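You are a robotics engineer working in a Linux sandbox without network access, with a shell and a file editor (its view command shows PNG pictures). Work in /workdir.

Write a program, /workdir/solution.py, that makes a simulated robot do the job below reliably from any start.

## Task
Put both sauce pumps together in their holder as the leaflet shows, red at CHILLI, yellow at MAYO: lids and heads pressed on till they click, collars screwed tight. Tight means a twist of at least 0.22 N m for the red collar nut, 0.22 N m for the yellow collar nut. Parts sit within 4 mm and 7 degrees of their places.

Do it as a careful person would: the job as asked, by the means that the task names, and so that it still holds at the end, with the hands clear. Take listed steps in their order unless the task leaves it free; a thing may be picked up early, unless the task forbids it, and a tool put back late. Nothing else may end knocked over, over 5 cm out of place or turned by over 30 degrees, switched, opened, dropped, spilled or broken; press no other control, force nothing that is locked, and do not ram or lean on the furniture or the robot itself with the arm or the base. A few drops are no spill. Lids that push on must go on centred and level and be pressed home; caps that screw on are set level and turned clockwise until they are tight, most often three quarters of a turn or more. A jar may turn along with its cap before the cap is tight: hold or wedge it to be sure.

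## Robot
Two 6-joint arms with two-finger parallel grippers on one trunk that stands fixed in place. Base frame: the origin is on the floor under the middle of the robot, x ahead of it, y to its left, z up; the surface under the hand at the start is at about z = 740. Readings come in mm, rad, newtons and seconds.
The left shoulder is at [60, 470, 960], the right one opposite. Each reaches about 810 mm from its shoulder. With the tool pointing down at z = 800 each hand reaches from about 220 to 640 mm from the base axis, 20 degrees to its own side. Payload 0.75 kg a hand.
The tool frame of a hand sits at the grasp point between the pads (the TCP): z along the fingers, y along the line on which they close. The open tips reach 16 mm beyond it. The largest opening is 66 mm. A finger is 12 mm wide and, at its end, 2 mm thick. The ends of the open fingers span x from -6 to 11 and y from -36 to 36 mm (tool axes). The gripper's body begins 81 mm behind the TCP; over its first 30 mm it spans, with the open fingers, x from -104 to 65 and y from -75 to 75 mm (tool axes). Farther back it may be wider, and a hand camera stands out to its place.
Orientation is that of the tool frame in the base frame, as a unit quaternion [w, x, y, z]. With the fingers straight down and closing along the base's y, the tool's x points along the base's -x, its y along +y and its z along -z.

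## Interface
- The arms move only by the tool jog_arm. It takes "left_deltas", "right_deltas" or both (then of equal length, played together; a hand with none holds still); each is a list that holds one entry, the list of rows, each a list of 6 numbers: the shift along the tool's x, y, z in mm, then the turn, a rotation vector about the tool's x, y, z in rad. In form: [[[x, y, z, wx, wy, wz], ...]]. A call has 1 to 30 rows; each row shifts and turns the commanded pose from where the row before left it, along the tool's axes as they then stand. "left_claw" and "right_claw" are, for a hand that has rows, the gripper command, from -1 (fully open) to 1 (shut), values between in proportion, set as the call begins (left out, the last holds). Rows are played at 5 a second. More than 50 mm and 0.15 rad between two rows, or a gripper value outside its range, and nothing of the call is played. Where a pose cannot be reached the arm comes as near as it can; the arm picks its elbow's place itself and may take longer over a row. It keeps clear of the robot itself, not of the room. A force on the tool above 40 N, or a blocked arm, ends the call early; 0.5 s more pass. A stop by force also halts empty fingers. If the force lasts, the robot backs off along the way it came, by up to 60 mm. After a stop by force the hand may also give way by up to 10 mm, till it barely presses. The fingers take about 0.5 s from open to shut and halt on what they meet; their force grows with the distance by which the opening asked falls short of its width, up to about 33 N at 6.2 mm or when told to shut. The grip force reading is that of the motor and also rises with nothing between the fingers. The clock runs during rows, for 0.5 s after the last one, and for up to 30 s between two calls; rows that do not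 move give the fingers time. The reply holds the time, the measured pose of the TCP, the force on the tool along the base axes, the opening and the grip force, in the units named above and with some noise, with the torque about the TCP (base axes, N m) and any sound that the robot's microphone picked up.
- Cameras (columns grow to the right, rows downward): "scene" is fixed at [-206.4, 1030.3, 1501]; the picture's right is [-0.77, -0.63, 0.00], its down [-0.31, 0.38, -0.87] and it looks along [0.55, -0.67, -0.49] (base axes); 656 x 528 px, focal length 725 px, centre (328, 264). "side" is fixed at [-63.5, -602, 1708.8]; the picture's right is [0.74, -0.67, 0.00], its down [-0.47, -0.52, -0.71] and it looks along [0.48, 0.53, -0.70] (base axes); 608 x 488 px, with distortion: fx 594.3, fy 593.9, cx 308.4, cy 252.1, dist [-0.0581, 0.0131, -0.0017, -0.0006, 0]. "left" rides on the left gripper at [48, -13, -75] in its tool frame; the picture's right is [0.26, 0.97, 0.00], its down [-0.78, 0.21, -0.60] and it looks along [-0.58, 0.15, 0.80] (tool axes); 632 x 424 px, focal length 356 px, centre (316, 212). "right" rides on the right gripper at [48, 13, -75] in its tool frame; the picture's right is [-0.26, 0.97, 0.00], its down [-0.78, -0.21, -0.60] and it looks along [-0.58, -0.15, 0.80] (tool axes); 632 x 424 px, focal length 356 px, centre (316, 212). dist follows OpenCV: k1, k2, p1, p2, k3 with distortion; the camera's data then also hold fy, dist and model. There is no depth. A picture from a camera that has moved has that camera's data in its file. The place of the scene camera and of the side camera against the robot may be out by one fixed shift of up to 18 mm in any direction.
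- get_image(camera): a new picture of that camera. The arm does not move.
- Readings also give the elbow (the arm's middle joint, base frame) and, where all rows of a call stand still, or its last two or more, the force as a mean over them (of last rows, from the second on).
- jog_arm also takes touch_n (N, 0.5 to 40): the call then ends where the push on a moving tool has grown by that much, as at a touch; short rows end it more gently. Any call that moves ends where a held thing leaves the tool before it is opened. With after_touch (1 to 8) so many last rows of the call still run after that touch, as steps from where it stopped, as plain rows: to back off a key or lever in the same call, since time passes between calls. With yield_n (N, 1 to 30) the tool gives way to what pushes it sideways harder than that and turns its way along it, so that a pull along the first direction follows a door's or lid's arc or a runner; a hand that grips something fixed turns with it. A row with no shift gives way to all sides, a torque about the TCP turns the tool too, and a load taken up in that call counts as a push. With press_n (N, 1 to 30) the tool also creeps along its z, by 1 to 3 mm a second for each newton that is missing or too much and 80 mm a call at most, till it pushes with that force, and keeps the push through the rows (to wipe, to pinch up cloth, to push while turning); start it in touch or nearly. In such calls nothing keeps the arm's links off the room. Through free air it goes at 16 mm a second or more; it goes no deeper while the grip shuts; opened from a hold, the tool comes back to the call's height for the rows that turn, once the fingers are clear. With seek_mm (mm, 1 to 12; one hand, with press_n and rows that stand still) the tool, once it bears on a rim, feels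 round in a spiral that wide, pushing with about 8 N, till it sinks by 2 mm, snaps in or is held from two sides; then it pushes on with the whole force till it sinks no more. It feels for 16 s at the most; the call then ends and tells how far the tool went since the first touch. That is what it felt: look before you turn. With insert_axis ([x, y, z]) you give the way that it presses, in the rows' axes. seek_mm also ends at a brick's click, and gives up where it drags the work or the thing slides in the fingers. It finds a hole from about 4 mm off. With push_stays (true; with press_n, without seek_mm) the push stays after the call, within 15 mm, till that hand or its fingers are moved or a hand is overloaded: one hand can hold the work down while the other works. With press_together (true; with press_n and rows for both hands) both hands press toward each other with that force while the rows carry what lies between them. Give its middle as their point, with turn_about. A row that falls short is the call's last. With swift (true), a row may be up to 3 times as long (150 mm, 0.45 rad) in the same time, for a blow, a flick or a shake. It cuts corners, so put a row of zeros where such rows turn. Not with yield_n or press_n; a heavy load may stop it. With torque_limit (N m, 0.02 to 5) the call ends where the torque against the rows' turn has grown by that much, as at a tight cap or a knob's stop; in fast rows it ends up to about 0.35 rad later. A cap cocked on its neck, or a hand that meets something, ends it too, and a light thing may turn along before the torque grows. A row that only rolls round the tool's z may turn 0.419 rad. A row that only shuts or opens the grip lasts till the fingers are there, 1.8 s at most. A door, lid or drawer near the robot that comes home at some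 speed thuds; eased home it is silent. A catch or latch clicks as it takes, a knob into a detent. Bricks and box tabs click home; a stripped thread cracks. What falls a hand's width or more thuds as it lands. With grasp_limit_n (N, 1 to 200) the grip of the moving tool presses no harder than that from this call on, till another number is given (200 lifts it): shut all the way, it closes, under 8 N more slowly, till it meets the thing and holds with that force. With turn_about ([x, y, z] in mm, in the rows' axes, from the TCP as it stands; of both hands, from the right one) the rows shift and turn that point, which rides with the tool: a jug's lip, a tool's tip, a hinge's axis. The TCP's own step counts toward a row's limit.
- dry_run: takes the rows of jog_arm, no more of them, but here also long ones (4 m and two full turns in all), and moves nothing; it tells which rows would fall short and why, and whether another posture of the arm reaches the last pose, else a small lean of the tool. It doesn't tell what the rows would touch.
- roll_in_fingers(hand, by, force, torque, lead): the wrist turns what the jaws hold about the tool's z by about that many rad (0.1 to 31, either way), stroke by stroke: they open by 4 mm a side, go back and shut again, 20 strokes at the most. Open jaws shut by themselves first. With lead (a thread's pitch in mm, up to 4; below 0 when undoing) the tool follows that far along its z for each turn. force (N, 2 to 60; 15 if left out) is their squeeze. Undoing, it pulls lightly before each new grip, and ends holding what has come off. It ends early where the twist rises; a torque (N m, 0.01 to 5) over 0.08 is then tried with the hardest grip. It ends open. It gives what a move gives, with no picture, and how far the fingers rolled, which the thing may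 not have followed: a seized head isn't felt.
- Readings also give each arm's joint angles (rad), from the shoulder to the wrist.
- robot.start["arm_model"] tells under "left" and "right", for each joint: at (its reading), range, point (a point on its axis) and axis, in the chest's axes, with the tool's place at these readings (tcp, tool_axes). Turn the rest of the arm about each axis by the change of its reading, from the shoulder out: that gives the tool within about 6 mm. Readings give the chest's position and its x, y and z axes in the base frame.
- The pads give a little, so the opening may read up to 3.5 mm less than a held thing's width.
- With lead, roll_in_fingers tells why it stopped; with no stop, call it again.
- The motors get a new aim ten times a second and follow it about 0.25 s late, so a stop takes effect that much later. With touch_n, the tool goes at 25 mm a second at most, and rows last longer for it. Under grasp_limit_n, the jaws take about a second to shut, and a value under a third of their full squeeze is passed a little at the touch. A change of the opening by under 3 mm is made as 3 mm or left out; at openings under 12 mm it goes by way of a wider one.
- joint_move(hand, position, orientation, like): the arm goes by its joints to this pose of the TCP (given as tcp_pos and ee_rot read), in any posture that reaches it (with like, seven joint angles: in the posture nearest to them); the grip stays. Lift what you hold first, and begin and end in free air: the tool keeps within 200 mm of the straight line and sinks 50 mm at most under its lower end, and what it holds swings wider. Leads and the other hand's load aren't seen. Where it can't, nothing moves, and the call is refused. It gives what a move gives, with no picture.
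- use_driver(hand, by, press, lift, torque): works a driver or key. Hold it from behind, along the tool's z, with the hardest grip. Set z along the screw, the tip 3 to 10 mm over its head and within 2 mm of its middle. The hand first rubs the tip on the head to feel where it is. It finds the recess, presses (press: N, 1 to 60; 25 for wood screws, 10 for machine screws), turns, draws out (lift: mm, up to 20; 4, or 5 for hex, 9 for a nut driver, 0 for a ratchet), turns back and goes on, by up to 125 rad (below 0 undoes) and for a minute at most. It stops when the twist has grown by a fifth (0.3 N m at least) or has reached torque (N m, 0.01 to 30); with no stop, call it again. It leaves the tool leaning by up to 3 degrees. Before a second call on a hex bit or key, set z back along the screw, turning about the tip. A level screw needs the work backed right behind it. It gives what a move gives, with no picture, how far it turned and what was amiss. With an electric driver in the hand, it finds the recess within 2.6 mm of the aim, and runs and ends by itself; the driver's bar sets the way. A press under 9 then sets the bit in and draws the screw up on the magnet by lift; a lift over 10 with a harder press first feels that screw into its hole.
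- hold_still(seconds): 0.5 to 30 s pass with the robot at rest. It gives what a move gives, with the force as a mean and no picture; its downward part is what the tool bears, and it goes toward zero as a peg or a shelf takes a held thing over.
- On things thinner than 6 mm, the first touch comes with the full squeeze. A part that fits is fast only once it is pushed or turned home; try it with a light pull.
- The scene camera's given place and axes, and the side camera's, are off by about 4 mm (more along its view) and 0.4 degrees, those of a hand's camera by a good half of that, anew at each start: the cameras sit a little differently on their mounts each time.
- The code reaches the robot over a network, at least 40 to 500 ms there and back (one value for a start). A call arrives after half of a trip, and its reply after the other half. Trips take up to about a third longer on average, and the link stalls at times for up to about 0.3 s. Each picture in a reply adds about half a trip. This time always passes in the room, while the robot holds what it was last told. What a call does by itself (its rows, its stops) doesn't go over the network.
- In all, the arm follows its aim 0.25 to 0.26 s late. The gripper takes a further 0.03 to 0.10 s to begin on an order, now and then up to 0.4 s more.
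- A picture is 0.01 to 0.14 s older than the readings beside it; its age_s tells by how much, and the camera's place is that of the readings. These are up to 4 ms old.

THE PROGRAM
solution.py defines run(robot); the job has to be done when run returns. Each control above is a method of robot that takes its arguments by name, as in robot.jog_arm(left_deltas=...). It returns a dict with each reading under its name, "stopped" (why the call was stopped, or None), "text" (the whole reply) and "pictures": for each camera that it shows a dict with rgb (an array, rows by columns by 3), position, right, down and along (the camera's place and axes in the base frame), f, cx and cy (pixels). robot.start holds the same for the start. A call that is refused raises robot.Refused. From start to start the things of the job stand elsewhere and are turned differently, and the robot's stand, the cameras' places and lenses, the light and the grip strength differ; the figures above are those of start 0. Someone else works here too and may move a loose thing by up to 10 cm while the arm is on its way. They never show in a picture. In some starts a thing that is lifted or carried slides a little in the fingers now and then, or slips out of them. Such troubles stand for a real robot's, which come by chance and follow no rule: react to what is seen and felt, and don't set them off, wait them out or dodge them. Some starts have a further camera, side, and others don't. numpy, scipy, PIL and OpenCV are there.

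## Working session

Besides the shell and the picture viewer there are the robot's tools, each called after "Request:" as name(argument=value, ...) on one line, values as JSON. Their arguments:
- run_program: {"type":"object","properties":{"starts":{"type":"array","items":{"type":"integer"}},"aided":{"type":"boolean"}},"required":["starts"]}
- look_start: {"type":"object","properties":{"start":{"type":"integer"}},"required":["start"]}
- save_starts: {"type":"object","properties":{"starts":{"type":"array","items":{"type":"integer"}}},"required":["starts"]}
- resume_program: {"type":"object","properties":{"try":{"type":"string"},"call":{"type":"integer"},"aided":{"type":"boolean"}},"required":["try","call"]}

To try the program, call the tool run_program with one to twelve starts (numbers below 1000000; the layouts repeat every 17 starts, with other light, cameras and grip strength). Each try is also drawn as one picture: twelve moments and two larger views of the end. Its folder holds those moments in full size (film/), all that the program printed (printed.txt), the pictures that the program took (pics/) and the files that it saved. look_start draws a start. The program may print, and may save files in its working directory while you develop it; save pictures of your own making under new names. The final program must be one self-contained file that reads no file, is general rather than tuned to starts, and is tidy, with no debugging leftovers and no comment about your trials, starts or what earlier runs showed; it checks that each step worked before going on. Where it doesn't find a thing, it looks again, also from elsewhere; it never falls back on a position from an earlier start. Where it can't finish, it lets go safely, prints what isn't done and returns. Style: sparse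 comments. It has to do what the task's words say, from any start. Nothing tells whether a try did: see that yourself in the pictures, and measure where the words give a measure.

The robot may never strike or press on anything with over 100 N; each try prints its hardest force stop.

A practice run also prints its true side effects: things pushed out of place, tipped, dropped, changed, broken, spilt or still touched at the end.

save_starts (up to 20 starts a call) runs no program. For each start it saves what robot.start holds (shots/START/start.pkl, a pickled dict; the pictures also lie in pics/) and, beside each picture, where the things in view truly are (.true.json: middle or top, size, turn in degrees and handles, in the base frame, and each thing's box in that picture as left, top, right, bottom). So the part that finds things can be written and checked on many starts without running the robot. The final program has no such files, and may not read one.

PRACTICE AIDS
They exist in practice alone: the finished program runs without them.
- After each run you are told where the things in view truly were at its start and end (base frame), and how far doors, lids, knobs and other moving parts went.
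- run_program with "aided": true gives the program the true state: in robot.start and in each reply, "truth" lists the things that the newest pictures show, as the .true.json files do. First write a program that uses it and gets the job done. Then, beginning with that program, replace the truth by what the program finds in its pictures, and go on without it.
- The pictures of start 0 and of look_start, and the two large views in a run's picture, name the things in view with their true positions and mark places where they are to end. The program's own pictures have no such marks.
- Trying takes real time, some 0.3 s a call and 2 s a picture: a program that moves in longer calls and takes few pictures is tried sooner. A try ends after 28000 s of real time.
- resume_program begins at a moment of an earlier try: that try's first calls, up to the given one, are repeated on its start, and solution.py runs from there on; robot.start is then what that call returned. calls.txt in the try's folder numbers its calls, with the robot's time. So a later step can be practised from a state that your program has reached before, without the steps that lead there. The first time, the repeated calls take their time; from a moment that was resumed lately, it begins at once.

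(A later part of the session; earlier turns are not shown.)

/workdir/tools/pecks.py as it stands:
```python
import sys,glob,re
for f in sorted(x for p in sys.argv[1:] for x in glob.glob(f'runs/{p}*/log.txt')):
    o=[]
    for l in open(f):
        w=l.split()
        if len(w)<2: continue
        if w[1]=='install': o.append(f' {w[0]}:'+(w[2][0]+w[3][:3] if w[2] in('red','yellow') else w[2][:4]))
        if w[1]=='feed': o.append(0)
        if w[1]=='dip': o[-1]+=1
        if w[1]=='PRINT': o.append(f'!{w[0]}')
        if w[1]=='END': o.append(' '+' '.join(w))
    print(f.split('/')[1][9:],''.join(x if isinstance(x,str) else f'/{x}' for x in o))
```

Request:
run_program(starts=[222,223,224,225,226,228,230,231,235,236,237,238], aided=true)

```text
start 222: the program ran to its end; ended at 2692 s after 1951 calls; force stops 0; side effects: none; picture: runs/051_start222/film.png
truly, at the start (base frame, mm): twin pump holder middle [502.0, -10.0, 767.0], turned 89.0 degrees; red banded jar middle [661.0, 421.0, 803.0], turned -90.0 degrees; pump barrel middle [567.0, 460.0, 765.0], turned 117.0 degrees; valve ball middle [385.0, 311.0, 747.0], turned -54.0 degrees; return spring middle [566.0, 295.0, 772.0], turned -90.0 degrees; red plunger middle [540.0, -334.0, 786.0], turned 64.0 degrees; yellow banded jar middle [661.0, -269.0, 803.0], turned -90.0 degrees; pump barrel middle [566.0, -255.0, 812.0], turned -90.0 degrees; valve ball middle [404.0, -298.0, 747.0], turned 128.0 degrees; return spring middle [538.0, -385.0, 772.0], turned -145.0 degrees; yellow plunger middle [511.0, 372.0, 786.0], turned -62.0 degrees; red jar lid middle [678.0, -384.0, 763.0], turned -109.0 degrees; red collar nut middle [466.0, 433.0, 759.0], turned -90.0 degrees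; red spout head middle [378.0, 234.0, 753.0], turned -84.0 degrees; yellow jar lid middle [652.0, 314.0, 762.0], turned 100.0 degrees; yellow collar nut middle [492.0, -252.0, 759.0], turned 65.0 degrees
truly, at the end (base frame, mm): twin pump holder middle [502.0, -10.0, 767.0], turned 89.0 degrees; red banded jar middle [502.0, -69.0, 803.0], turned 110.0 degrees; pump barrel middle [503.0, 47.0, 823.0], turned 31.0 degrees; valve ball middle [503.0, 47.0, 829.0], turned -96.0 degrees; return spring middle [502.0, 47.0, 848.0], turned 102.0 degrees; red plunger middle [502.0, -68.0, 910.0], turned -12.0 degrees; yellow banded jar middle [503.0, 47.0, 803.0], turned -159.0 degrees; pump barrel middle [501.0, -68.0, 823.0], turned 132.0 degrees; valve ball middle [501.0, -68.0, 829.0], turned 170.0 degrees; return spring middle [501.0, -67.0, 848.0], turned 110.0 degrees; yellow plunger middle [503.0, 47.0, 910.0], turned -110.0 degrees; red jar lid middle [502.0, -69.0, 865.0], turned 132.0 degrees; red collar nut middle [502.0, -69.0, 881.0], turned 130.0 degrees; red spout head middle [521.0, -69.0, 950.0], turned 89.0 degrees; yellow jar lid middle [503.0, 47.0, 865.0], turned -16.0 degrees; yellow collar nut middle [503.0, 47.0, 881.0], turned 45.0 degrees
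the barrel slipped out of the fingers; trying again
the spring sticks on its way down; trying again
The red pump is assembled.
The yellow pump is assembled.

start 223: the program ran to its end; ended at 3385 s after 1979 calls; force stops 0; side effects: none; picture: runs/051_start223/film.png
truly, at the start (base frame, mm): twin pump holder middle [481.0, 97.0, 767.0], turned -30.0 degrees; red banded jar middle [711.0, 421.0, 803.0], turned -90.0 degrees; pump barrel middle [642.0, 514.0, 761.0], turned 45.0 degrees; valve ball middle [418.0, 303.0, 747.0], turned -149.0 degrees; return spring middle [566.0, 286.0, 772.0], turned -13.0 degrees; red plunger middle [585.0, -427.0, 786.0], turned 107.0 degrees; yellow banded jar middle [738.0, -288.0, 803.0], turned -93.0 degrees; pump barrel middle [644.0, -269.0, 812.0], turned -93.0 degrees; valve ball middle [479.0, -312.0, 747.0], turned -23.0 degrees; return spring middle [637.0, -435.0, 772.0], turned -48.0 degrees; yellow plunger middle [586.0, 352.0, 786.0], turned -145.0 degrees; red jar lid middle [732.0, -400.0, 762.0], turned -93.0 degrees; red collar nut middle [539.0, 436.0, 759.0], turned -166.0 degrees; red spout head middle [509.0, 297.0, 761.0], turned 176.0 degrees; yellow jar lid middle [711.0, 309.0, 762.0], turned -90.0 degrees; yellow collar nut middle [409.0, -263.0, 751.0], turned -36.0 degrees
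truly, at the end (base frame, mm): twin pump holder middle [481.0, 97.0, 767.0], turned -30.0 degrees; red banded jar middle [433.0, 127.0, 803.0], turned -176.0 degrees; pump barrel middle [433.0, 126.0, 823.0], turned 71.0 degrees; valve ball middle [433.0, 126.0, 829.0], turned 81.0 degrees; return spring middle [433.0, 126.0, 848.0], turned -131.0 degrees; red plunger middle [433.0, 127.0, 910.0], turned 5.0 degrees; yellow banded jar middle [534.0, 68.0, 803.0], turned -132.0 degrees; pump barrel middle [534.0, 69.0, 823.0], turned -178.0 degrees; valve ball middle [534.0, 69.0, 829.0], turned 171.0 degrees; return spring middle [535.0, 69.0, 848.0], turned -121.0 degrees; yellow plunger middle [534.0, 68.0, 910.0], turned 135.0 degrees; red jar lid middle [433.0, 127.0, 865.0], turned -135.0 degrees; red collar nut middle [433.0, 127.0, 881.0], turned 83.0 degrees; red spout head middle [423.0, 110.0, 950.0], turned -30.0 degrees; yellow jar lid middle [534.0, 68.0, 865.0], turned 173.0 degrees; yellow collar nut middle [534.0, 68.0, 881.0], turned -33.0 degrees
the right arm does not get to its goal; trying again
the ball is no longer where it was; trying again
The red pump is assembled.
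The yellow pump is assembled.

start 224: the program ran to its end; ended at 3730 s after 2066 calls; force stops 0; side effects: none; picture: runs/051_start224/film.png
truly, at the start (base frame, mm): twin pump holder middle [489.0, -72.0, 767.0], turned 18.0 degrees; red banded jar middle [711.0, 421.0, 803.0], turned -90.0 degrees; pump barrel middle [593.0, 461.0, 772.0], turned -168.0 degrees; valve ball middle [533.0, 213.0, 747.0], turned -150.0 degrees; return spring middle [637.0, 281.0, 772.0], turned -173.0 degrees; red plunger middle [616.0, -325.0, 786.0], turned -90.0 degrees; yellow banded jar middle [711.0, -269.0, 803.0], turned -90.0 degrees; pump barrel middle [616.0, -255.0, 812.0], turned -90.0 degrees; valve ball middle [464.0, -316.0, 764.0], turned 62.0 degrees; return spring middle [605.0, -473.0, 750.0], turned 177.0 degrees; yellow plunger middle [579.0, 327.0, 786.0], turned 168.0 degrees; red jar lid middle [711.0, -381.0, 762.0], turned -90.0 degrees; red collar nut middle [516.0, 433.0, 759.0], turned -90.0 degrees; red spout head middle [433.0, 228.0, 753.0], turned 57.0 degrees; yellow jar lid middle [711.0, 309.0, 762.0], turned -90.0 degrees; yellow collar nut middle [550.0, -284.0, 759.0], turned -12.0 degrees
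truly, at the end (base frame, mm): twin pump holder middle [489.0, -72.0, 767.0], turned 18.0 degrees; red banded jar middle [433.0, -91.0, 803.0], turned 158.0 degrees; pump barrel middle [546.0, -55.0, 823.0], turned -40.0 degrees; return spring middle [547.0, -56.0, 848.0], turned 93.0 degrees; red plunger middle [434.0, -91.0, 910.0], turned 123.0 degrees; yellow banded jar middle [546.0, -54.0, 803.0], turned -175.0 degrees; pump barrel middle [434.0, -91.0, 823.0], turned -174.0 degrees; return spring middle [435.0, -91.0, 848.0], turned -88.0 degrees; yellow plunger middle [545.0, -55.0, 910.0], turned 48.0 degrees; red jar lid middle [433.0, -91.0, 865.0], turned -176.0 degrees; red collar nut middle [433.0, -91.0, 881.0], turned -178.0 degrees; red spout head middle [440.0, -109.0, 950.0], turned 17.0 degrees; yellow jar lid middle [546.0, -54.0, 865.0], turned 163.0 degrees; yellow collar nut middle [546.0, -54.0, 881.0], turned -160.0 degrees; yellow spout head middle [551.0, -74.0, 950.0], turned 18.0 degrees; teal t-shirt middle [412.0, -719.0, 784.0], its own corners (two of the hem, then the upper outer ends) [[423.0, -788.0, 741.0], [419.0, -578.0, 749.0], [473.0, -665.0, 741.0], [462.0, -704.0, 741.0]], the middle of its top edge [484.0, -649.0, 741.0], 14% lying open
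the red jar is no longer where it was; trying again
the red plunger slipped out of the fingers; trying again
The red pump is assembled.
The yellow pump is assembled.

start 225: the program ran to its end; ended at 3022 s after 2177 calls; force stops 0; side effects: none; picture: runs/051_start225/film.png
truly, at the start (base frame, mm): twin pump holder middle [500.0, 100.0, 767.0], turned -80.0 degrees; red banded jar middle [661.0, 471.0, 803.0], turned -90.0 degrees; pump barrel middle [553.0, 463.0, 763.0], turned 47.0 degrees; valve ball middle [431.0, 391.0, 755.0], turned -55.0 degrees; return spring middle [594.0, 494.0, 772.0], turned 9.0 degrees; red plunger middle [594.0, -452.0, 749.0], turned -26.0 degrees; yellow banded jar middle [661.0, -219.0, 803.0], turned -90.0 degrees; pump barrel middle [560.0, -179.0, 765.0], turned -65.0 degrees; valve ball middle [373.0, -294.0, 747.0], turned -60.0 degrees; return spring middle [588.0, -319.0, 772.0], turned 17.0 degrees; yellow plunger middle [521.0, 376.0, 786.0], turned -54.0 degrees; red jar lid middle [661.0, -331.0, 762.0], turned -90.0 degrees; red collar nut middle [466.0, 483.0, 759.0], turned -90.0 degrees; red spout head middle [450.0, 290.0, 757.0], turned -158.0 degrees; yellow jar lid middle [661.0, 359.0, 762.0], turned -90.0 degrees; yellow collar nut middle [356.0, -196.0, 751.0], turned -99.0 degrees
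truly, at the end (base frame, mm): twin pump holder middle [500.0, 100.0, 767.0], turned -80.0 degrees; red banded jar middle [491.0, 157.0, 803.0], turned 145.0 degrees; pump barrel middle [491.0, 157.0, 823.0], turned -40.0 degrees; valve ball middle [491.0, 157.0, 829.0], turned -80.0 degrees; return spring middle [491.0, 157.0, 848.0], turned -84.0 degrees; red plunger middle [491.0, 156.0, 910.0], turned 170.0 degrees; yellow banded jar middle [511.0, 42.0, 803.0], turned 108.0 degrees; pump barrel middle [511.0, 43.0, 823.0], turned -77.0 degrees; valve ball middle [511.0, 43.0, 829.0], turned -109.0 degrees; return spring middle [511.0, 43.0, 848.0], turned -88.0 degrees; yellow plunger middle [511.0, 42.0, 910.0], turned 36.0 degrees; red jar lid middle [491.0, 157.0, 865.0], turned -147.0 degrees; red collar nut middle [491.0, 157.0, 881.0], turned 136.0 degrees; red spout head middle [472.0, 153.0, 949.0], turned -80.0 degrees; yellow jar lid middle [511.0, 42.0, 865.0], turned 52.0 degrees; yellow collar nut middle [511.0, 42.0, 881.0], turned 169.0 degrees
the yellow nut has been moved; trying again
The red pump is assembled.
The yellow pump is assembled.

start 226: the program ran to its end; ended at 2908 s after 2043 calls; force stops 0; side effects: none; picture: runs/051_start226/film.png
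truly, at the start (base frame, mm): twin pump holder middle [495.0, -77.0, 767.0], turned -83.0 degrees; red banded jar middle [661.0, 321.0, 803.0], turned -90.0 degrees; pump barrel middle [559.0, 362.0, 763.0], turned 86.0 degrees; valve ball middle [434.0, 110.0, 747.0], turned -81.0 degrees; return spring middle [545.0, 216.0, 772.0], turned -138.0 degrees; red plunger middle [566.0, -425.0, 786.0], turned -90.0 degrees; yellow banded jar middle [661.0, -369.0, 803.0], turned -90.0 degrees; pump barrel middle [535.0, -335.0, 767.0], turned 148.0 degrees; valve ball middle [396.0, -404.0, 747.0], turned -71.0 degrees; return spring middle [566.0, -495.0, 772.0], turned -90.0 degrees; yellow plunger middle [515.0, 280.0, 786.0], turned 89.0 degrees; red jar lid middle [661.0, -481.0, 762.0], turned -90.0 degrees; red collar nut middle [466.0, 333.0, 759.0], turned -90.0 degrees; red spout head middle [349.0, 328.0, 753.0], turned -96.0 degrees; yellow jar lid middle [661.0, 209.0, 762.0], turned -90.0 degrees; yellow collar nut middle [498.0, -495.0, 759.0], turned 100.0 degrees
truly, at the end (base frame, mm): twin pump holder middle [495.0, -77.0, 767.0], turned -83.0 degrees; red banded jar middle [489.0, -20.0, 803.0], turned 138.0 degrees; pump barrel middle [489.0, -21.0, 823.0], turned 22.0 degrees; valve ball middle [489.0, -21.0, 829.0], turned -137.0 degrees; return spring middle [489.0, -21.0, 848.0], turned 104.0 degrees; red plunger middle [489.0, -21.0, 910.0], turned -131.0 degrees; yellow banded jar middle [502.0, -135.0, 803.0], turned -17.0 degrees; pump barrel middle [502.0, -135.0, 823.0], turned -153.0 degrees; valve ball middle [502.0, -135.0, 829.0], turned 23.0 degrees; return spring middle [503.0, -136.0, 848.0], turned 48.0 degrees; yellow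 plunger middle [503.0, -135.0, 910.0], turned 178.0 degrees; red jar lid middle [489.0, -20.0, 865.0], turned -153.0 degrees; red collar nut middle [489.0, -20.0, 881.0], turned 63.0 degrees; red spout head middle [470.0, -23.0, 950.0], turned -82.0 degrees; yellow jar lid middle [502.0, -135.0, 865.0], turned -90.0 degrees; yellow collar nut middle [502.0, -135.0, 881.0], turned 157.0 degrees
the barrel is no longer where it was; trying again
the left hand has no room there; trying again
the left hand has no room there; trying again
the red head sticks on its way down; trying again
The red pump is assembled.
The yellow pump is assembled.

start 228: the program ran to its end; ended at 3102 s after 2217 calls; force stops 0; side effects: none; picture: runs/051_start228/film.png
truly, at the start (base frame, mm): twin pump holder middle [481.0, -85.0, 767.0], turned 107.0 degrees; red banded jar middle [661.0, 406.0, 803.0], turned -88.0 degrees; pump barrel middle [566.0, 417.0, 812.0], turned -88.0 degrees; valve ball middle [505.0, 169.0, 747.0], turned 136.0 degrees; return spring middle [588.0, 280.0, 772.0], turned 112.0 degrees; red plunger middle [563.0, -378.0, 786.0], turned -90.0 degrees; yellow banded jar middle [659.0, -322.0, 803.0], turned -90.0 degrees; pump barrel middle [511.0, -498.0, 773.0], turned 163.0 degrees; valve ball middle [446.0, -354.0, 755.0], turned 138.0 degrees; return spring middle [563.0, -448.0, 772.0], turned -90.0 degrees; yellow plunger middle [532.0, 312.0, 786.0], turned 121.0 degrees; red jar lid middle [641.0, -444.0, 762.0], turned -179.0 degrees; red collar nut middle [466.0, 411.0, 759.0], turned -88.0 degrees; red spout head middle [424.0, 149.0, 753.0], turned -40.0 degrees; yellow jar lid middle [665.0, 294.0, 762.0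], turned -88.0 degrees; yellow collar nut middle [481.0, -292.0, 759.0], turned 131.0 degrees
truly, at the end (base frame, mm): twin pump holder middle [481.0, -85.0, 767.0], turned 107.0 degrees; red banded jar middle [497.0, -142.0, 803.0], turned -77.0 degrees; valve ball middle [464.0, -31.0, 829.0], turned -170.0 degrees; return spring middle [464.0, -32.0, 848.0], turned 41.0 degrees; red plunger middle [498.0, -142.0, 910.0], turned 73.0 degrees; yellow banded jar middle [464.0, -30.0, 803.0], turned -178.0 degrees; pump barrel middle [498.0, -143.0, 823.0], turned 174.0 degrees; valve ball middle [498.0, -143.0, 829.0], turned -73.0 degrees; return spring middle [497.0, -143.0, 848.0], turned -11.0 degrees; yellow plunger middle [464.0, -31.0, 910.0], turned 58.0 degrees; red jar lid middle [497.0, -142.0, 865.0], turned -93.0 degrees; red collar nut middle [497.0, -142.0, 881.0], turned -4.0 degrees; red spout head middle [517.0, -136.0, 950.0], turned 107.0 degrees; yellow jar lid middle [464.0, -30.0, 865.0], turned 170.0 degrees; yellow collar nut middle [464.0, -30.0, 881.0], turned -30.0 degrees; yellow spout head middle [483.0, -25.0, 950.0], turned 107.0 degrees
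the left hand has no room there; trying again
the left hand has no room there; trying again
the yellow head does not go past the plunger; trying again
the yellow head does not go past the plunger; trying again
The red pump is assembled.
The yellow pump is assembled.

start 230: the program ran to its end; ended at 2775 s after 1730 calls; force stops 0; side effects: none; picture: runs/051_start230/film.png
truly, at the start (base frame, mm): twin pump holder middle [543.0, -69.0, 767.0], turned -91.0 degrees; red banded jar middle [692.0, 395.0, 803.0], turned -87.0 degrees; pump barrel middle [597.0, 404.0, 812.0], turned -87.0 degrees; valve ball middle [465.0, 138.0, 747.0], turned -159.0 degrees; return spring middle [608.0, 239.0, 772.0], turned 89.0 degrees; red plunger middle [567.0, -447.0, 786.0], turned -29.0 degrees; yellow banded jar middle [711.0, -319.0, 803.0], turned -90.0 degrees; pump barrel middle [595.0, -279.0, 764.0], turned -27.0 degrees; valve ball middle [542.0, -342.0, 755.0], turned 16.0 degrees; return spring middle [619.0, -474.0, 772.0], turned -62.0 degrees; yellow plunger middle [564.0, 335.0, 786.0], turned -15.0 degrees; red jar lid middle [711.0, -431.0, 762.0], turned -90.0 degrees; red collar nut middle [481.0, 409.0, 759.0], turned 179.0 degrees; red spout head middle [454.0, 287.0, 761.0], turned -105.0 degrees; yellow jar lid middle [697.0, 283.0, 762.0], turned -87.0 degrees; yellow collar nut middle [299.0, -344.0, 751.0], turned 5.0 degrees
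truly, at the end (base frame, mm): twin pump holder middle [543.0, -70.0, 767.0], turned -91.0 degrees; red banded jar middle [542.0, -12.0, 803.0], turned 156.0 degrees; pump barrel middle [542.0, -11.0, 823.0], turned 72.0 degrees; return spring middle [542.0, -11.0, 848.0], turned -89.0 degrees; red plunger middle [542.0, -11.0, 910.0], turned -136.0 degrees; yellow banded jar middle [543.0, -129.0, 803.0], turned 75.0 degrees; pump barrel middle [544.0, -130.0, 823.0], turned -125.0 degrees; return spring middle [544.0, -130.0, 848.0], turned 125.0 degrees; yellow plunger middle [544.0, -129.0, 910.0], turned 171.0 degrees; red jar lid middle [542.0, -12.0, 865.0], turned 163.0 degrees; red collar nut middle [542.0, -12.0, 881.0], turned -47.0 degrees; red spout head middle [523.0, -11.0, 950.0], turned -91.0 degrees; yellow jar lid middle [543.0, -129.0, 865.0], turned -24.0 degrees; yellow collar nut middle [543.0, -129.0, 881.0], turned -95.0 degrees; yellow spout head middle [525.0, -130.0, 950.0], turned -89.0 degrees; teal t-shirt middle [411.0, -769.0, 784.0], its own corners (two of the hem, then the upper outer ends) [[423.0, -838.0, 741.0], [419.0, -628.0, 749.0], [472.0, -715.0, 741.0], [462.0, -754.0, 741.0]], the middle of its top edge [484.0, -699.0, 741.0], 14% lying open
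the left hand has no room there; trying again
the left hand has no room there; trying again
The red pump is assembled.
The yellow pump is assembled.

start 231: the program ran to its end; ended at 2666 s after 1675 calls; force stops 0; side effects: none; picture: runs/051_start231/film.png
truly, at the start (base frame, mm): twin pump holder middle [473.0, 57.0, 767.0], turned -113.0 degrees; red banded jar middle [711.0, 421.0, 803.0], turned -90.0 degrees; pump barrel middle [566.0, 394.0, 763.0], turned 150.0 degrees; valve ball middle [503.0, 228.0, 747.0], turned 118.0 degrees; return spring middle [624.0, 266.0, 772.0], turned 170.0 degrees; red plunger middle [648.0, -423.0, 786.0], turned 3.0 degrees; yellow banded jar middle [718.0, -275.0, 803.0], turned -92.0 degrees; pump barrel middle [542.0, -193.0, 755.0], turned 76.0 degrees; valve ball middle [594.0, -412.0, 755.0], turned 118.0 degrees; return spring middle [608.0, -426.0, 772.0], turned 141.0 degrees; yellow plunger middle [601.0, 307.0, 786.0], turned 90.0 degrees; red jar lid middle [732.0, -403.0, 763.0], turned 9.0 degrees; red collar nut middle [516.0, 433.0, 759.0], turned -90.0 degrees; red spout head middle [382.0, 259.0, 753.0], turned 10.0 degrees; yellow jar lid middle [711.0, 309.0, 762.0], turned -90.0 degrees; yellow collar nut middle [347.0, -298.0, 751.0], turned 108.0 degrees
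truly, at the end (base frame, mm): twin pump holder middle [473.0, 57.0, 767.0], turned -113.0 degrees; red banded jar middle [496.0, 108.0, 803.0], turned 76.0 degrees; pump barrel middle [495.0, 108.0, 823.0], turned -99.0 degrees; valve ball middle [495.0, 108.0, 829.0], turned -161.0 degrees; return spring middle [495.0, 108.0, 848.0], turned -35.0 degrees; red plunger middle [496.0, 108.0, 910.0], turned 160.0 degrees; yellow banded jar middle [451.0, 3.0, 803.0], turned 72.0 degrees; pump barrel middle [450.0, 3.0, 823.0], turned 97.0 degrees; return spring middle [450.0, 3.0, 848.0], turned -12.0 degrees; yellow plunger middle [451.0, 3.0, 910.0], turned -130.0 degrees; red jar lid middle [496.0, 108.0, 865.0], turned -128.0 degrees; red collar nut middle [496.0, 108.0, 881.0], turned 69.0 degrees; red spout head middle [477.0, 115.0, 949.0], turned -113.0 degrees; yellow jar lid middle [451.0, 3.0, 865.0], turned 101.0 degrees; yellow collar nut middle [451.0, 3.0, 881.0], turned -176.0 degrees; yellow spout head middle [433.0, 11.0, 949.0], turned -113.0 degrees
the red jar is no longer where it was; trying again
The red pump is assembled.
The yellow pump is assembled.

start 235: the program ran to its end; ended at 2877 s after 2116 calls; force stops 0; side effects: none; picture: runs/051_start235/film.png
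truly, at the start (base frame, mm): twin pump holder middle [434.0, 42.0, 767.0], turned -5.0 degrees; red banded jar middle [651.0, 383.0, 803.0], turned -88.0 degrees; pump barrel middle [511.0, 293.0, 763.0], turned 87.0 degrees; valve ball middle [478.0, 248.0, 755.0], turned -108.0 degrees; return spring middle [517.0, 246.0, 772.0], turned -176.0 degrees; red plunger middle [566.0, -375.0, 786.0], turned -90.0 degrees; yellow banded jar middle [659.0, -307.0, 803.0], turned 11.0 degrees; pump barrel middle [537.0, -295.0, 764.0], turned -8.0 degrees; valve ball middle [404.0, -374.0, 747.0], turned 145.0 degrees; return spring middle [566.0, -445.0, 772.0], turned -90.0 degrees; yellow plunger middle [541.0, 358.0, 786.0], turned 164.0 degrees; red jar lid middle [661.0, -431.0, 762.0], turned -90.0 degrees; red collar nut middle [455.0, 387.0, 759.0], turned -88.0 degrees; red spout head middle [444.0, 183.0, 753.0], turned -105.0 degrees; yellow jar lid middle [656.0, 271.0, 762.0], turned -88.0 degrees; yellow collar nut middle [464.0, -331.0, 759.0], turned -127.0 degrees
truly, at the end (base frame, mm): twin pump holder middle [434.0, 42.0, 767.0], turned -5.0 degrees; red banded jar middle [377.0, 47.0, 803.0], turned 110.0 degrees; pump barrel middle [377.0, 47.0, 823.0], turned -122.0 degrees; valve ball middle [377.0, 47.0, 829.0], turned 159.0 degrees; return spring middle [377.0, 47.0, 848.0], turned 16.0 degrees; red plunger middle [376.0, 47.0, 910.0], turned -106.0 degrees; yellow banded jar middle [493.0, 39.0, 803.0], turned -44.0 degrees; pump barrel middle [493.0, 38.0, 823.0], turned 15.0 degrees; return spring middle [494.0, 38.0, 848.0], turned 151.0 degrees; yellow plunger middle [494.0, 38.0, 910.0], turned 84.0 degrees; red jar lid middle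 [377.0, 47.0, 865.0], turned 134.0 degrees; red collar nut middle [377.0, 47.0, 881.0], turned 93.0 degrees; red spout head middle [375.0, 28.0, 950.0], turned -5.0 degrees; yellow jar lid middle [493.0, 39.0, 865.0], turned 162.0 degrees; yellow collar nut middle [493.0, 39.0, 881.0], turned -133.0 degrees; yellow spout head middle [492.0, 18.0, 950.0], turned -5.0 degrees
the barrel sticks on its way down; trying again
the red head is no longer where it was; trying again
The red pump is assembled.
The yellow pump is assembled.

start 236: the program ran to its end; ended at 3069 s after 1787 calls; force stops 0; side effects: none; picture: runs/051_start236/film.png
truly, at the start (base frame, mm): twin pump holder middle [486.0, 32.0, 767.0], turned -93.0 degrees; red banded jar middle [661.0, 471.0, 803.0], turned -90.0 degrees; pump barrel middle [566.0, 485.0, 812.0], turned -90.0 degrees; valve ball middle [383.0, 457.0, 747.0], turned 67.0 degrees; return spring middle [760.0, 522.0, 750.0], turned 94.0 degrees; red plunger middle [552.0, -242.0, 786.0], turned 72.0 degrees; yellow banded jar middle [661.0, -219.0, 803.0], turned -90.0 degrees; pump barrel middle [593.0, -167.0, 774.0], turned 175.0 degrees; valve ball middle [387.0, -203.0, 747.0], turned -3.0 degrees; return spring middle [540.0, -325.0, 772.0], turned 83.0 degrees; yellow plunger middle [527.0, 431.0, 786.0], turned -87.0 degrees; red jar lid middle [661.0, -331.0, 762.0], turned -90.0 degrees; red collar nut middle [466.0, 483.0, 759.0], turned -90.0 degrees; red spout head middle [497.0, 262.0, 753.0], turned 66.0 degrees; yellow jar lid middle [661.0, 359.0, 762.0], turned -90.0 degrees; yellow collar nut middle [370.0, -273.0, 751.0], turned 76.0 degrees
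truly, at the end (base frame, mm): twin pump holder middle [486.0, 32.0, 767.0], turned -93.0 degrees; red banded jar middle [490.0, 89.0, 803.0], turned 104.0 degrees; pump barrel middle [490.0, 90.0, 823.0], turned 129.0 degrees; valve ball middle [490.0, 90.0, 829.0], turned 56.0 degrees; return spring middle [490.0, 91.0, 848.0], turned -67.0 degrees; red plunger middle [490.0, 89.0, 910.0], turned -83.0 degrees; yellow banded jar middle [483.0, -24.0, 803.0], turned 156.0 degrees; pump barrel middle [482.0, -24.0, 823.0], turned 48.0 degrees; return spring middle [483.0, -24.0, 848.0], turned 15.0 degrees; yellow plunger middle [482.0, -24.0, 910.0], turned 161.0 degrees; red jar lid middle [490.0, 89.0, 865.0], turned 128.0 degrees; red collar nut middle [490.0, 89.0, 881.0], turned 163.0 degrees; red spout head middle [471.0, 90.0, 950.0], turned -92.0 degrees; yellow jar lid middle [483.0, -24.0, 865.0], turned 138.0 degrees; yellow collar nut middle [483.0, -24.0, 881.0], turned -140.0 degrees; yellow spout head middle [463.0, -23.0, 950.0], turned -93.0 degrees
the spring slipped out of the fingers; trying again
the yellow head does not go past the plunger; trying again
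The red pump is assembled.
The yellow pump is assembled.

start 237: the program ran to its end; ended at 2738 s after 1949 calls; force stops 0; side effects: none; picture: runs/051_start237/film.png
truly, at the start (base frame, mm): twin pump holder middle [517.0, 0.0, 767.0], turned 113.0 degrees; red banded jar middle [708.0, 435.0, 803.0], turned -91.0 degrees; pump barrel middle [613.0, 450.0, 812.0], turned -91.0 degrees; valve ball middle [426.0, 328.0, 747.0], turned 9.0 degrees; return spring middle [614.0, 333.0, 772.0], turned 104.0 degrees; red plunger middle [570.0, -414.0, 786.0], turned 35.0 degrees; yellow banded jar middle [684.0, -264.0, 803.0], turned -79.0 degrees; pump barrel middle [586.0, -291.0, 763.0], turned 4.0 degrees; valve ball middle [478.0, -269.0, 755.0], turned 27.0 degrees; return spring middle [637.0, -358.0, 772.0], turned -47.0 degrees; yellow plunger middle [568.0, 365.0, 786.0], turned -136.0 degrees; red jar lid middle [711.0, -381.0, 762.0], turned -90.0 degrees; red collar nut middle [513.0, 449.0, 759.0], turned -91.0 degrees; red spout head middle [510.0, 296.0, 762.0], turned 2.0 degrees; yellow jar lid middle [707.0, 323.0, 762.0], turned -91.0 degrees; yellow collar nut middle [300.0, -232.0, 751.0], turned -133.0 degrees
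truly, at the end (base frame, mm): twin pump holder middle [517.0, 0.0, 767.0], turned 113.0 degrees; red banded jar middle [540.0, -55.0, 803.0], turned 173.0 degrees; pump barrel middle [496.0, 52.0, 823.0], turned 125.0 degrees; valve ball middle [496.0, 52.0, 829.0], turned -156.0 degrees; return spring middle [496.0, 53.0, 848.0], turned 8.0 degrees; red plunger middle [540.0, -56.0, 910.0], turned 14.0 degrees; yellow banded jar middle [496.0, 53.0, 803.0], turned -100.0 degrees; pump barrel middle [540.0, -56.0, 823.0], turned -16.0 degrees; valve ball middle [540.0, -56.0, 829.0], turned 155.0 degrees; return spring middle [540.0, -56.0, 848.0], turned -105.0 degrees; yellow plunger middle [496.0, 53.0, 910.0], turned 90.0 degrees; red jar lid middle [540.0, -55.0, 865.0], turned -167.0 degrees; red collar nut middle [540.0, -55.0, 881.0], turned 80.0 degrees; red spout head middle [558.0, -48.0, 950.0], turned 113.0 degrees; yellow jar lid middle [496.0, 53.0, 865.0], turned -152.0 degrees; yellow collar nut middle [496.0, 53.0, 881.0], turned -112.0 degrees
the right hand has no room there; trying again
the right hand has no room there; trying again
the yellow head does not go past the plunger; trying again
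The red pump is assembled.
The yellow pump is assembled.

start 238: the program ran to its end; ended at 1321 s after 874 calls; force stops 0; side effects: none; picture: runs/051_start238/film.png
truly, at the start (base frame, mm): twin pump holder middle [480.0, 108.0, 767.0], turned 151.0 degrees; red banded jar middle [717.0, 480.0, 803.0], turned 92.0 degrees; pump barrel middle [616.0, 485.0, 812.0], turned -90.0 degrees; valve ball middle [440.0, 281.0, 747.0], turned 23.0 degrees; return spring middle [609.0, 365.0, 772.0], turned 12.0 degrees; red plunger middle [624.0, -144.0, 778.0], turned 7.0 degrees; yellow banded jar middle [711.0, -219.0, 803.0], turned -90.0 degrees; pump barrel middle [625.0, -251.0, 769.0], turned -33.0 degrees; valve ball middle [488.0, -230.0, 755.0], turned 167.0 degrees; return spring middle [584.0, -372.0, 772.0], turned 57.0 degrees; yellow plunger middle [616.0, 415.0, 786.0], turned -90.0 degrees; red jar lid middle [711.0, -331.0, 762.0], turned -90.0 degrees; red collar nut middle [516.0, 483.0, 759.0], turned -90.0 degrees; red spout head middle [340.0, 312.0, 753.0], turned -114.0 degrees; yellow jar lid middle [711.0, 359.0, 762.0], turned -90.0 degrees; yellow collar nut middle [336.0, -182.0, 751.0], turned -171.0 degrees
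truly, at the end (base frame, mm): twin pump holder middle [480.0, 108.0, 767.0], turned 151.0 degrees; red banded jar middle [717.0, 480.0, 803.0], turned 92.0 degrees; pump barrel middle [616.0, 485.0, 812.0], turned -90.0 degrees; valve ball middle [440.0, 281.0, 747.0], turned 23.0 degrees; return spring middle [609.0, 365.0, 772.0], turned 12.0 degrees; red plunger middle [624.0, -144.0, 778.0], turned 7.0 degrees; yellow banded jar middle [425.0, -246.0, 782.0], turned -176.0 degrees; pump barrel middle [613.0, -235.0, 763.0], turned -39.0 degrees; valve ball middle [489.0, -230.0, 755.0], turned 167.0 degrees; return spring middle [585.0, -372.0, 772.0], turned 57.0 degrees; yellow plunger middle [616.0, 415.0, 786.0], turned -90.0 degrees; red jar lid middle [714.0, -333.0, 762.0], turned 60.0 degrees; red collar nut middle [516.0, 483.0, 759.0], turned -90.0 degrees; red spout head middle [340.0, 312.0, 753.0], turned -114.0 degrees; yellow jar lid middle [711.0, 359.0, 762.0], turned -90.0 degrees; yellow collar nut middle [334.0, -183.0, 751.0], turned -101.0 degrees
OK red lid truth d[ 7.5  2.5 -0.2] y60 t0
OK yellow nut truth d[2.7 2.1 0.1] y-101 t0
the right arm does not get to its goal; trying again
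the yellow jar is nowhere to be seen; trying again
OK yellow jar truth d[-286.2  -23.3  -22. ] y-176 t90
CRASH Trouble('no lid for the yellow pump is to be seen')
```

```bash
cd /workdir; for d in runs/051_*; do echo "== $d $(tail -1 $d/log.txt) snaps $(grep -c snap $d/log.txt)"; cut -c1-160 $d/printed.txt; done
```

```text
== runs/051_start222 1951  END t=2692 cpu=158 mem=301 snaps 4
the barrel slipped out of the fingers; trying again
the spring sticks on its way down; trying again
The red pump is assembled.
The yellow pump is assembled.
== runs/051_start223 1979  END t=3384 cpu=170 mem=298 snaps 4
the right arm does not get to its goal; trying again
the ball is no longer where it was; trying again
The red pump is assembled.
The yellow pump is assembled.
== runs/051_start224 2066  END t=3730 cpu=169 mem=296 snaps 4
the red jar is no longer where it was; trying again
the red plunger slipped out of the fingers; trying again
The red pump is assembled.
The yellow pump is assembled.
== runs/051_start225 2177  END t=3022 cpu=185 mem=306 snaps 4
the yellow nut has been moved; trying again
The red pump is assembled.
The yellow pump is assembled.
== runs/051_start226 2043  END t=2908 cpu=166 mem=289 snaps 4
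the barrel is no longer where it was; trying again
the left hand has no room there; trying again
the left hand has no room there; trying again
the red head sticks on its way down; trying again
The red pump is assembled.
The yellow pump is assembled.
== runs/051_start228 2217  END t=3102 cpu=164 mem=293 snaps 4
the left hand has no room there; trying again
the left hand has no room there; trying again
the yellow head does not go past the plunger; trying again
the yellow head does not go past the plunger; trying again
The red pump is assembled.
The yellow pump is assembled.
== runs/051_start230 1730  END t=2775 cpu=149 mem=289 snaps 4
the left hand has no room there; trying again
the left hand has no room there; trying again
The red pump is assembled.
The yellow pump is assembled.
== runs/051_start231 1675  END t=2666 cpu=143 mem=296 snaps 4
the red jar is no longer where it was; trying again
The red pump is assembled.
The yellow pump is assembled.
== runs/051_start235 2116  END t=2877 cpu=155 mem=297 snaps 4
the barrel sticks on its way down; trying again
the red head is no longer where it was; trying again
The red pump is assembled.
The yellow pump is assembled.
== runs/051_start236 1787  END t=3069 cpu=150 mem=297 snaps 4
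the spring slipped out of the fingers; trying again
the yellow head does not go past the plunger; trying again
The red pump is assembled.
The yellow pump is assembled.
== runs/051_start237 1949  END t=2738 cpu=152 mem=290 snaps 4
the right hand has no room there; trying again
the right hand has no room there; trying again
the yellow head does not go past the plunger; trying again
The red pump is assembled.
The yellow pump is assembled.
== runs/051_start238  874  END t=1321 cpu=322 mem=551 snaps 0
OK red lid truth d[ 7.5  2.5 -0.2] y60 t0
OK yellow nut truth d[2.7 2.1 0.1] y-101 t0
the right arm does not get to its goal; trying again
the yellow jar is nowhere to be seen; trying again
OK yellow jar truth d[-286.2  -23.3  -22. ] y-176 t90
CRASH Trouble('no lid for the yellow pump is to be seen')
```

```bash
cd /workdir && for s in 226 228 230 237; do echo == $s; grep -B4 -A3 "no room" runs/051_start$s/log.txt | cut -c1-130 | head -24; done
```

```text
== 226
 774      match spring 0.53 d[-0.1 -0.   0.1  0.1 -0.3 -0. ] truth d[8.6 0.6 2.1] y149 t3
 774      fit spring 0.60/176 d[ 0.1 -0.   0.4  0.5 -1.   0. ] | holder 0.86/56 d[ 0.3 -0.5  0.  -0.   0.  -0.1] | jar 0.78/163 d[
 774          spring T1 truth d[ 9.  -0.   2.3] y149 t3 | holder T0 truth d[ 8.9 -0.5  0.4] y-83 t0 | jar T0 truth d[ 8.9  0.2 -0.
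 774     inspect left (17) lean 21
 774   PRINT the left hand has no room there; trying again
 774   back_off  
 774   fit_part spring 
 774    insert left 
 774   PRINT the left hand has no room there; trying again
 774   back_off  
 774   fit_part spring 
 774    set_down left 
== 228
 718      match spring 0.65 d[-0.  -0.  -0.2 -0.1 -0.5  0. ] truth d[ 2.9  2.2 -0.2] y61 t1
 718      fit spring 0.61/159 d[ 0.4  0.7  0.3 -0.7 -2.   0.7] | holder 0.64/104 d[ 0.6 -4.  -0.   0.  -0.  -0.3] | jar 0.86/192 d
 718          spring T2 truth d[0.2 4.2 0.3] y61 t1 | holder T0 truth d[-0.3  6.2 -0.6] y107 t0 | jar T1 truth d[-1.   4.3 -0.6] y
 718     inspect left (10) lean 24
 718   PRINT the left hand has no room there; trying again
 718   back_off  
 718   fit_part spring 
 718    insert left 
 718   PRINT the left hand has no room there; trying again
 718   back_off  
 718   fit_part spring 
 718    set_down left 
== 230
1480      match red head 0.48 d[-0.2 -0.   0.3  0.1 -0.7  0. ] truth d[-12.1  -2.9  -1.4] y-169 t11
1480      fit head 0.53/266 d[-4.8 -0.8  4.4  1.9 -9.  -0.7] | holder 0.00/0 d[-0.3  2.9  0.   0.   0.   0. ] | lid 0.80/67 d[-0.1
1480          head T9 truth d[-11.2  -5.8  -1.1] y-169 t11 | holder T1 truth d[-8.3 -6.3 -0.6] y-91 t0 | lid T0 truth d[-7.4 -4.9 
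1480     inspect left (11) lean 41
1480   PRINT the left hand has no room there; trying again
1480   back_off  
1480   fit_part red head 
1480    insert left 
1480   PRINT the left hand has no room there; trying again
1480   back_off  
1480   fit_part red head 
1480    set_down left 
== 237
 718      match spring 0.67 d[-0.   0.  -0.3  0.1 -0.5 -0. ] truth d[2.5 2.5 0. ] y8 t0
 718      fit spring 0.64/155 d[-2.6 -0.   1.1  1.1 -5.  -0.6] | holder 0.72/60 d[ 1.2 -0.1  0.  -0.   0.  -0.2] | jar 0.79/150 d[
 718          spring T5 truth d[1.1 0.4 1. ] y8 t0 | holder T0 truth d[-0.8 -0.1  0.3] y113 t0 | jar T0 truth d[-0.8 -1.2 -0.4] y-
 718     inspect right (16) lean 24
 718   PRINT the right hand has no room there; trying again
 718   back_off  
 718   fit_part spring 
 718    insert right 
 718   PRINT the right hand has no room there; trying again
 718   back_off  
 718   fit_part spring 
 718    set_down right 
```

```bash
cd /workdir && python3 tools/pecks.py 051 2>&1 | cut -c1-200 | tail -14
```

```text
222  0:jar/2 146:jar/1 197:lid/1 257:lid/5 359:barr/1/1 414:barr!428/1/2 564:ball/1 624:ball/2 688:spri/9!825/1 876:spri/11 1016:plun/1 1065:plun/1 1113:nut/1/1/3 1400:nut/1/1/3 1710:head/4 1845:head/
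223  0:jar/1 133:jar/2 192:lid/5 298:lid/1 358:barr/1/1 414:barr/1/1 470:ball/1 523:ball!551!661/1 837:spri/1 885:spri/1 963:plun/1 1044:plun/1 1092:nut/1/1/1 1420:nut/1/1/1 1763:head/1 1821:head/1!19
224  0:jar!94/2 176:jar/1 231:lid/1 294:lid/2 369:barr/1/1 430:barr/1/1 498:ball/1 559:ball/1 618:spri/4 710:spri/13 904:plun!919/1 1046:plun/1 1128:nut/1/1/1 1507:nut/1/1/1 1828:head/1 1930:head/5!20
225  0:jar/1 137:jar/5 242:lid/1 331:lid/1 390:barr/1/1 502:barr/1/1 559:ball/1 618:ball!636/1 780:spri/8 890:spri/11 1015:plun/1 1102:plun/1 1147:nut/1/1/1 1491:nut/1/1/6 1956:head/3 2043:head/2!2177
226  0:jar/1 134:jar/1 193:lid/1 256:lid/1 345:barr/1/1 455:barr!463/1/1 602:ball/1 665:ball/1 727:spri!774!774/1 855:spri/8 982:plun/1 1028:plun/1 1106:nut/1/1/1 1392:nut/1/1/1 1759:head/1!1848/4 196
228  0:jar/1 175:jar/1 227:lid/2 301:lid/1 356:barr/1/1 457:barr/1/2 521:ball/1 579:ball/1 637:spri/2 691:spri!718!718/8 883:plun/1 940:plun/2 1006:nut/1/1/1 1407:nut/1/1/1 1633:head/1 1727:head/20!19
230  0:jar/2 158:jar/1 210:lid/1 271:lid/1 359:barr/1/1 422:barr/1/1 477:ball/1 538:ball/1 598:spri/1 639:spri/1 690:plun/1 739:plun/1 828:nut/1/1/1 1074:nut/1/1/1 1450:head!1480!1480/1 1658:head/1!17
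231  0:jar!95/1 165:jar/2 225:lid/2 329:lid/1 400:barr/1/1 462:barr/1/1 533:ball/1 587:ball/1 648:spri/1 695:spri/4 773:plun/1 855:plun/1 903:nut/1/1/1 1115:nut/1/1/1 1488:head/1 1551:head/1!1675!1675
235  0:jar/1 142:jar/3 202:lid/15 386:lid/1 444:barr/1/1!571/1/2 630:barr/1/1 722:ball/1 781:ball/1 839:spri/1 889:spri/5 972:plun/1 1018:plun/1 1062:nut/1/1/5 1530:nut/1/1/1 1852:head!1860/1 2007:hea
236  0:jar/1 142:jar/1 199:lid/1 256:lid/2 326:barr/1/1 379:barr/1/1 491:ball/1 551:ball/1 615:spri!631/10 779:spri/1 831:plun/1 911:plun/1 960:nut/1/1/1 1185:nut/1/1/1 1421:head/1 1492:head/20!1712/1
237  0:jar/3 181:jar/4 262:lid/1 330:lid/1 388:barr/1/1 501:barr/1/1 562:ball/1 621:ball/1 685:spri!718!718/1 806:spri/1 850:plun/1 895:plun/1 942:nut/1/1/2 1227:nut/1/2/1 1463:head/1 1559:head/20!180
238  107:lid 261:nut 414:jar!433!874 874 END t=1321 cpu=322 mem=551
```

```bash
cd /workdir && cat tools/lg.sh; tools/lg.sh 051_start236 1492 1600 260 | grep -v -E "settle|confirm|around" | cut -c1-260
```

```text
#!/bin/bash
# lg.sh run from to [width]: squeezed log lines between two call numbers
awk -v a=$2 -v b=$3 '$1+0>=a && $1+0<=b' /workdir/runs/$1/log.txt | sed 's/ slack.*//; s/\[ */[/g; s/ *\]/]/g; s/  */ /g; s/truth d/T/g; s/\.[0-9]\{5,\}//g' | sed 's/^ //' | cut -c1-${4:-150}
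1492 match red head 0.70 d[0.5 3.8 -0.3 0.2 -1.3 0.1] T[-2. -1.4 -0.3] y-92 t3
1492 fit head 0.70/294 d[0.2 2.8 -0.6 0.4 -1. 0.1] | holder 0.88/149 d[1.3 -0.6 0. 0. -0. -1.] | lid 0.88/122 d[0.2 0.3 0.3 -0.6 -0.2 0.] | barrel 0.00/0 d[1.1 -1.2 0. 0. 0. 0.] | plunger 0.82/39 d[1.1 -1.5 -0. -7.6 0.4 0.1] | nut 0.87/154 d[1.2 -0.5 -0.3 0. -
1492 head T2 T[-1.8 -0.3 -0.2] y-92 t3 | holder T0 T[-0.6 -0.2 -0.5] y-93 t0 | lid T0 T[-1.9 -0.1 -0.5] y128 t0 | barrel T0 T[-2.3 1.5 0.5] y129 t0 | plunger T6 T[-3.2 -3.4 -0.1] y-83 t0 | nut T0 T[-2.9 -0.1 0.5] y162 t0
1492 check_seat left red head (8) True [-1.5 -6. 0.8 -0.8 -1.5 0.8]
1492 install head [t=2592]
1492 fit_part yellow head 
1492 take right yellow head 
1500 match yellow head 0.80 d[1.1 1. 3.2 -0.6 1. -0.8] 
1502 reach_round right (2) lean 20 miss [-0.1 -0.7 -0.2]
1503 shut right (1) 32.1
1504 insert right 
1524 match yellow head 0.60 d[-0.5 1.6 -0.8 -1.4 0.7 1.7] 
1524 match yellow head 0.77 d[0.1 0. -0.1 0. 0.2 0.] 
1524 fit head 0.82/197 d[-0.6 1.7 -0.8 -1.9 0.7 1.7] | holder 0.77/144 d[1.7 0.6 0. 0. 0. 0.2] | lid 0.87/180 d[1.2 1.7 0.1 0.4 0.2 -0.2] | barrel 0.00/0 d[1.1 3.2 -0. 0. 0. -0.2] | plunger 0.79/93 d[1.3 2.9 0. 1.9 0.2 -0.2] | nut 0.86/164 d[1.3 1.3 -0.1 0.2 0
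1524 head T1 | holder T0 T[-2.3 -0.8 -0.5] y-93 t0 | lid T0 T[-2.8 -0.8 -0.4] y138 t0 | barrel T0 T[-2.6 -1.9 0.5] y48 t0 | plunger T1 T[-2.4 -1.4 -0.4] y161 t0 | nut T1 T[-3.1 -0.5 0.1] y-140 t0
1524 inspect right (15) lean 24
1524 feed right plunger 0 0.8 
1528 dip 944 (2) 5.4 F[-0.1 -0.3 4.8] 
1534 dip 944 (2) 5.6 F[-3. -3.5 0.5] 
1539 dip 944 (2) 5.3 F[-3.6 -3.1 3.3] 
1552 match yellow head 0.67 d[0.5 0.3 -0.1 0.5 1.2 0.2] 
1552 match yellow head 0.78 d[-0. 0. -0.2 0. -0.2 -0.] 
1552 fit head 0.78/157 d[0.2 0.4 -0.1 0.2 0.4 0.1] | holder 0.74/127 d[0.1 -0.2 -0. -0. 0. -0.1] | lid 0.90/171 d[0.4 -0.9 -0.1 -0.3 0.2 0.] | barrel 0.00/0 d[0.7 -1.1 0. 0. 0. 0.] | plunger 0.80/88 d[0.7 -1.1 0.1 -1. 0.1 -0.] | nut 0.84/167 d[0.5 -0.5 0.2 -0.
1552 head T2 | holder T0 T[-2.5 -0.6 -0.5] y-93 t0 | lid T0 T[-3.3 -0. -0.4] y138 t0 | barrel T0 T[-3.3 -0.8 0.5] y48 t0 | plunger T0 T[-3.2 -0.9 -0.4] y161 t0 | nut T0 T[-3.6 -0. -0.1] y-140 t0
1552 inspect right (12) lean 25
1561 dip 944 (3) 4.4 F[-2.6 -3.4 -0.5] 
1566 dip 944 (2) 5.5 F[-3.3 -2.6 4.6] 
1572 dip 944 (3) 0.8 F[-4.1 -4.6 3.5] 
1574 descend (2) [-2.6 -0.7 -5.4] F[0.9 -0.2 5.6] 
1579 dip 944 (1) 5.9 F[-1.4 -3.6 3.2] 
1596 match yellow head 0.72 d[0.2 -0.3 -0.3 -0. 0.4 -0.1] 
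1596 match yellow head 0.78 d[0.2 0. -0.1 0. 0.3 0.] 
1596 fit head 0.80/156 d[0.1 -0.2 -0.3 -0.2 0.2 -0.1] | holder 0.78/121 d[0.1 -0.1 -0. -0. 0. 0.2] | lid 0.90/177 d[0.3 -0. 0.1 0. -0. 0.] | barrel 0.00/0 d[0.3 -0.3 0. 0. 0. 0.] | plunger 0.79/86 d[0.3 -0.3 -0. -0.2 -0.2 0.] | nut 0.82/175 d[0.3 -0. 0.1 -0. 0
1596 head T1 | holder T0 T[-2.6 -0.4 -0.5] y-93 t0 | lid T0 T[-3.6 -0. -0.5] y138 t0 | barrel T0 T[-3.6 -0.5 0.5] y48 t0 | plunger T1 T[-3.4 -0.8 -0.4] y161 t0 | nut T0 T[-3.9 -0. -0.2] y-140 t0
1596 inspect right (16) lean 24
```

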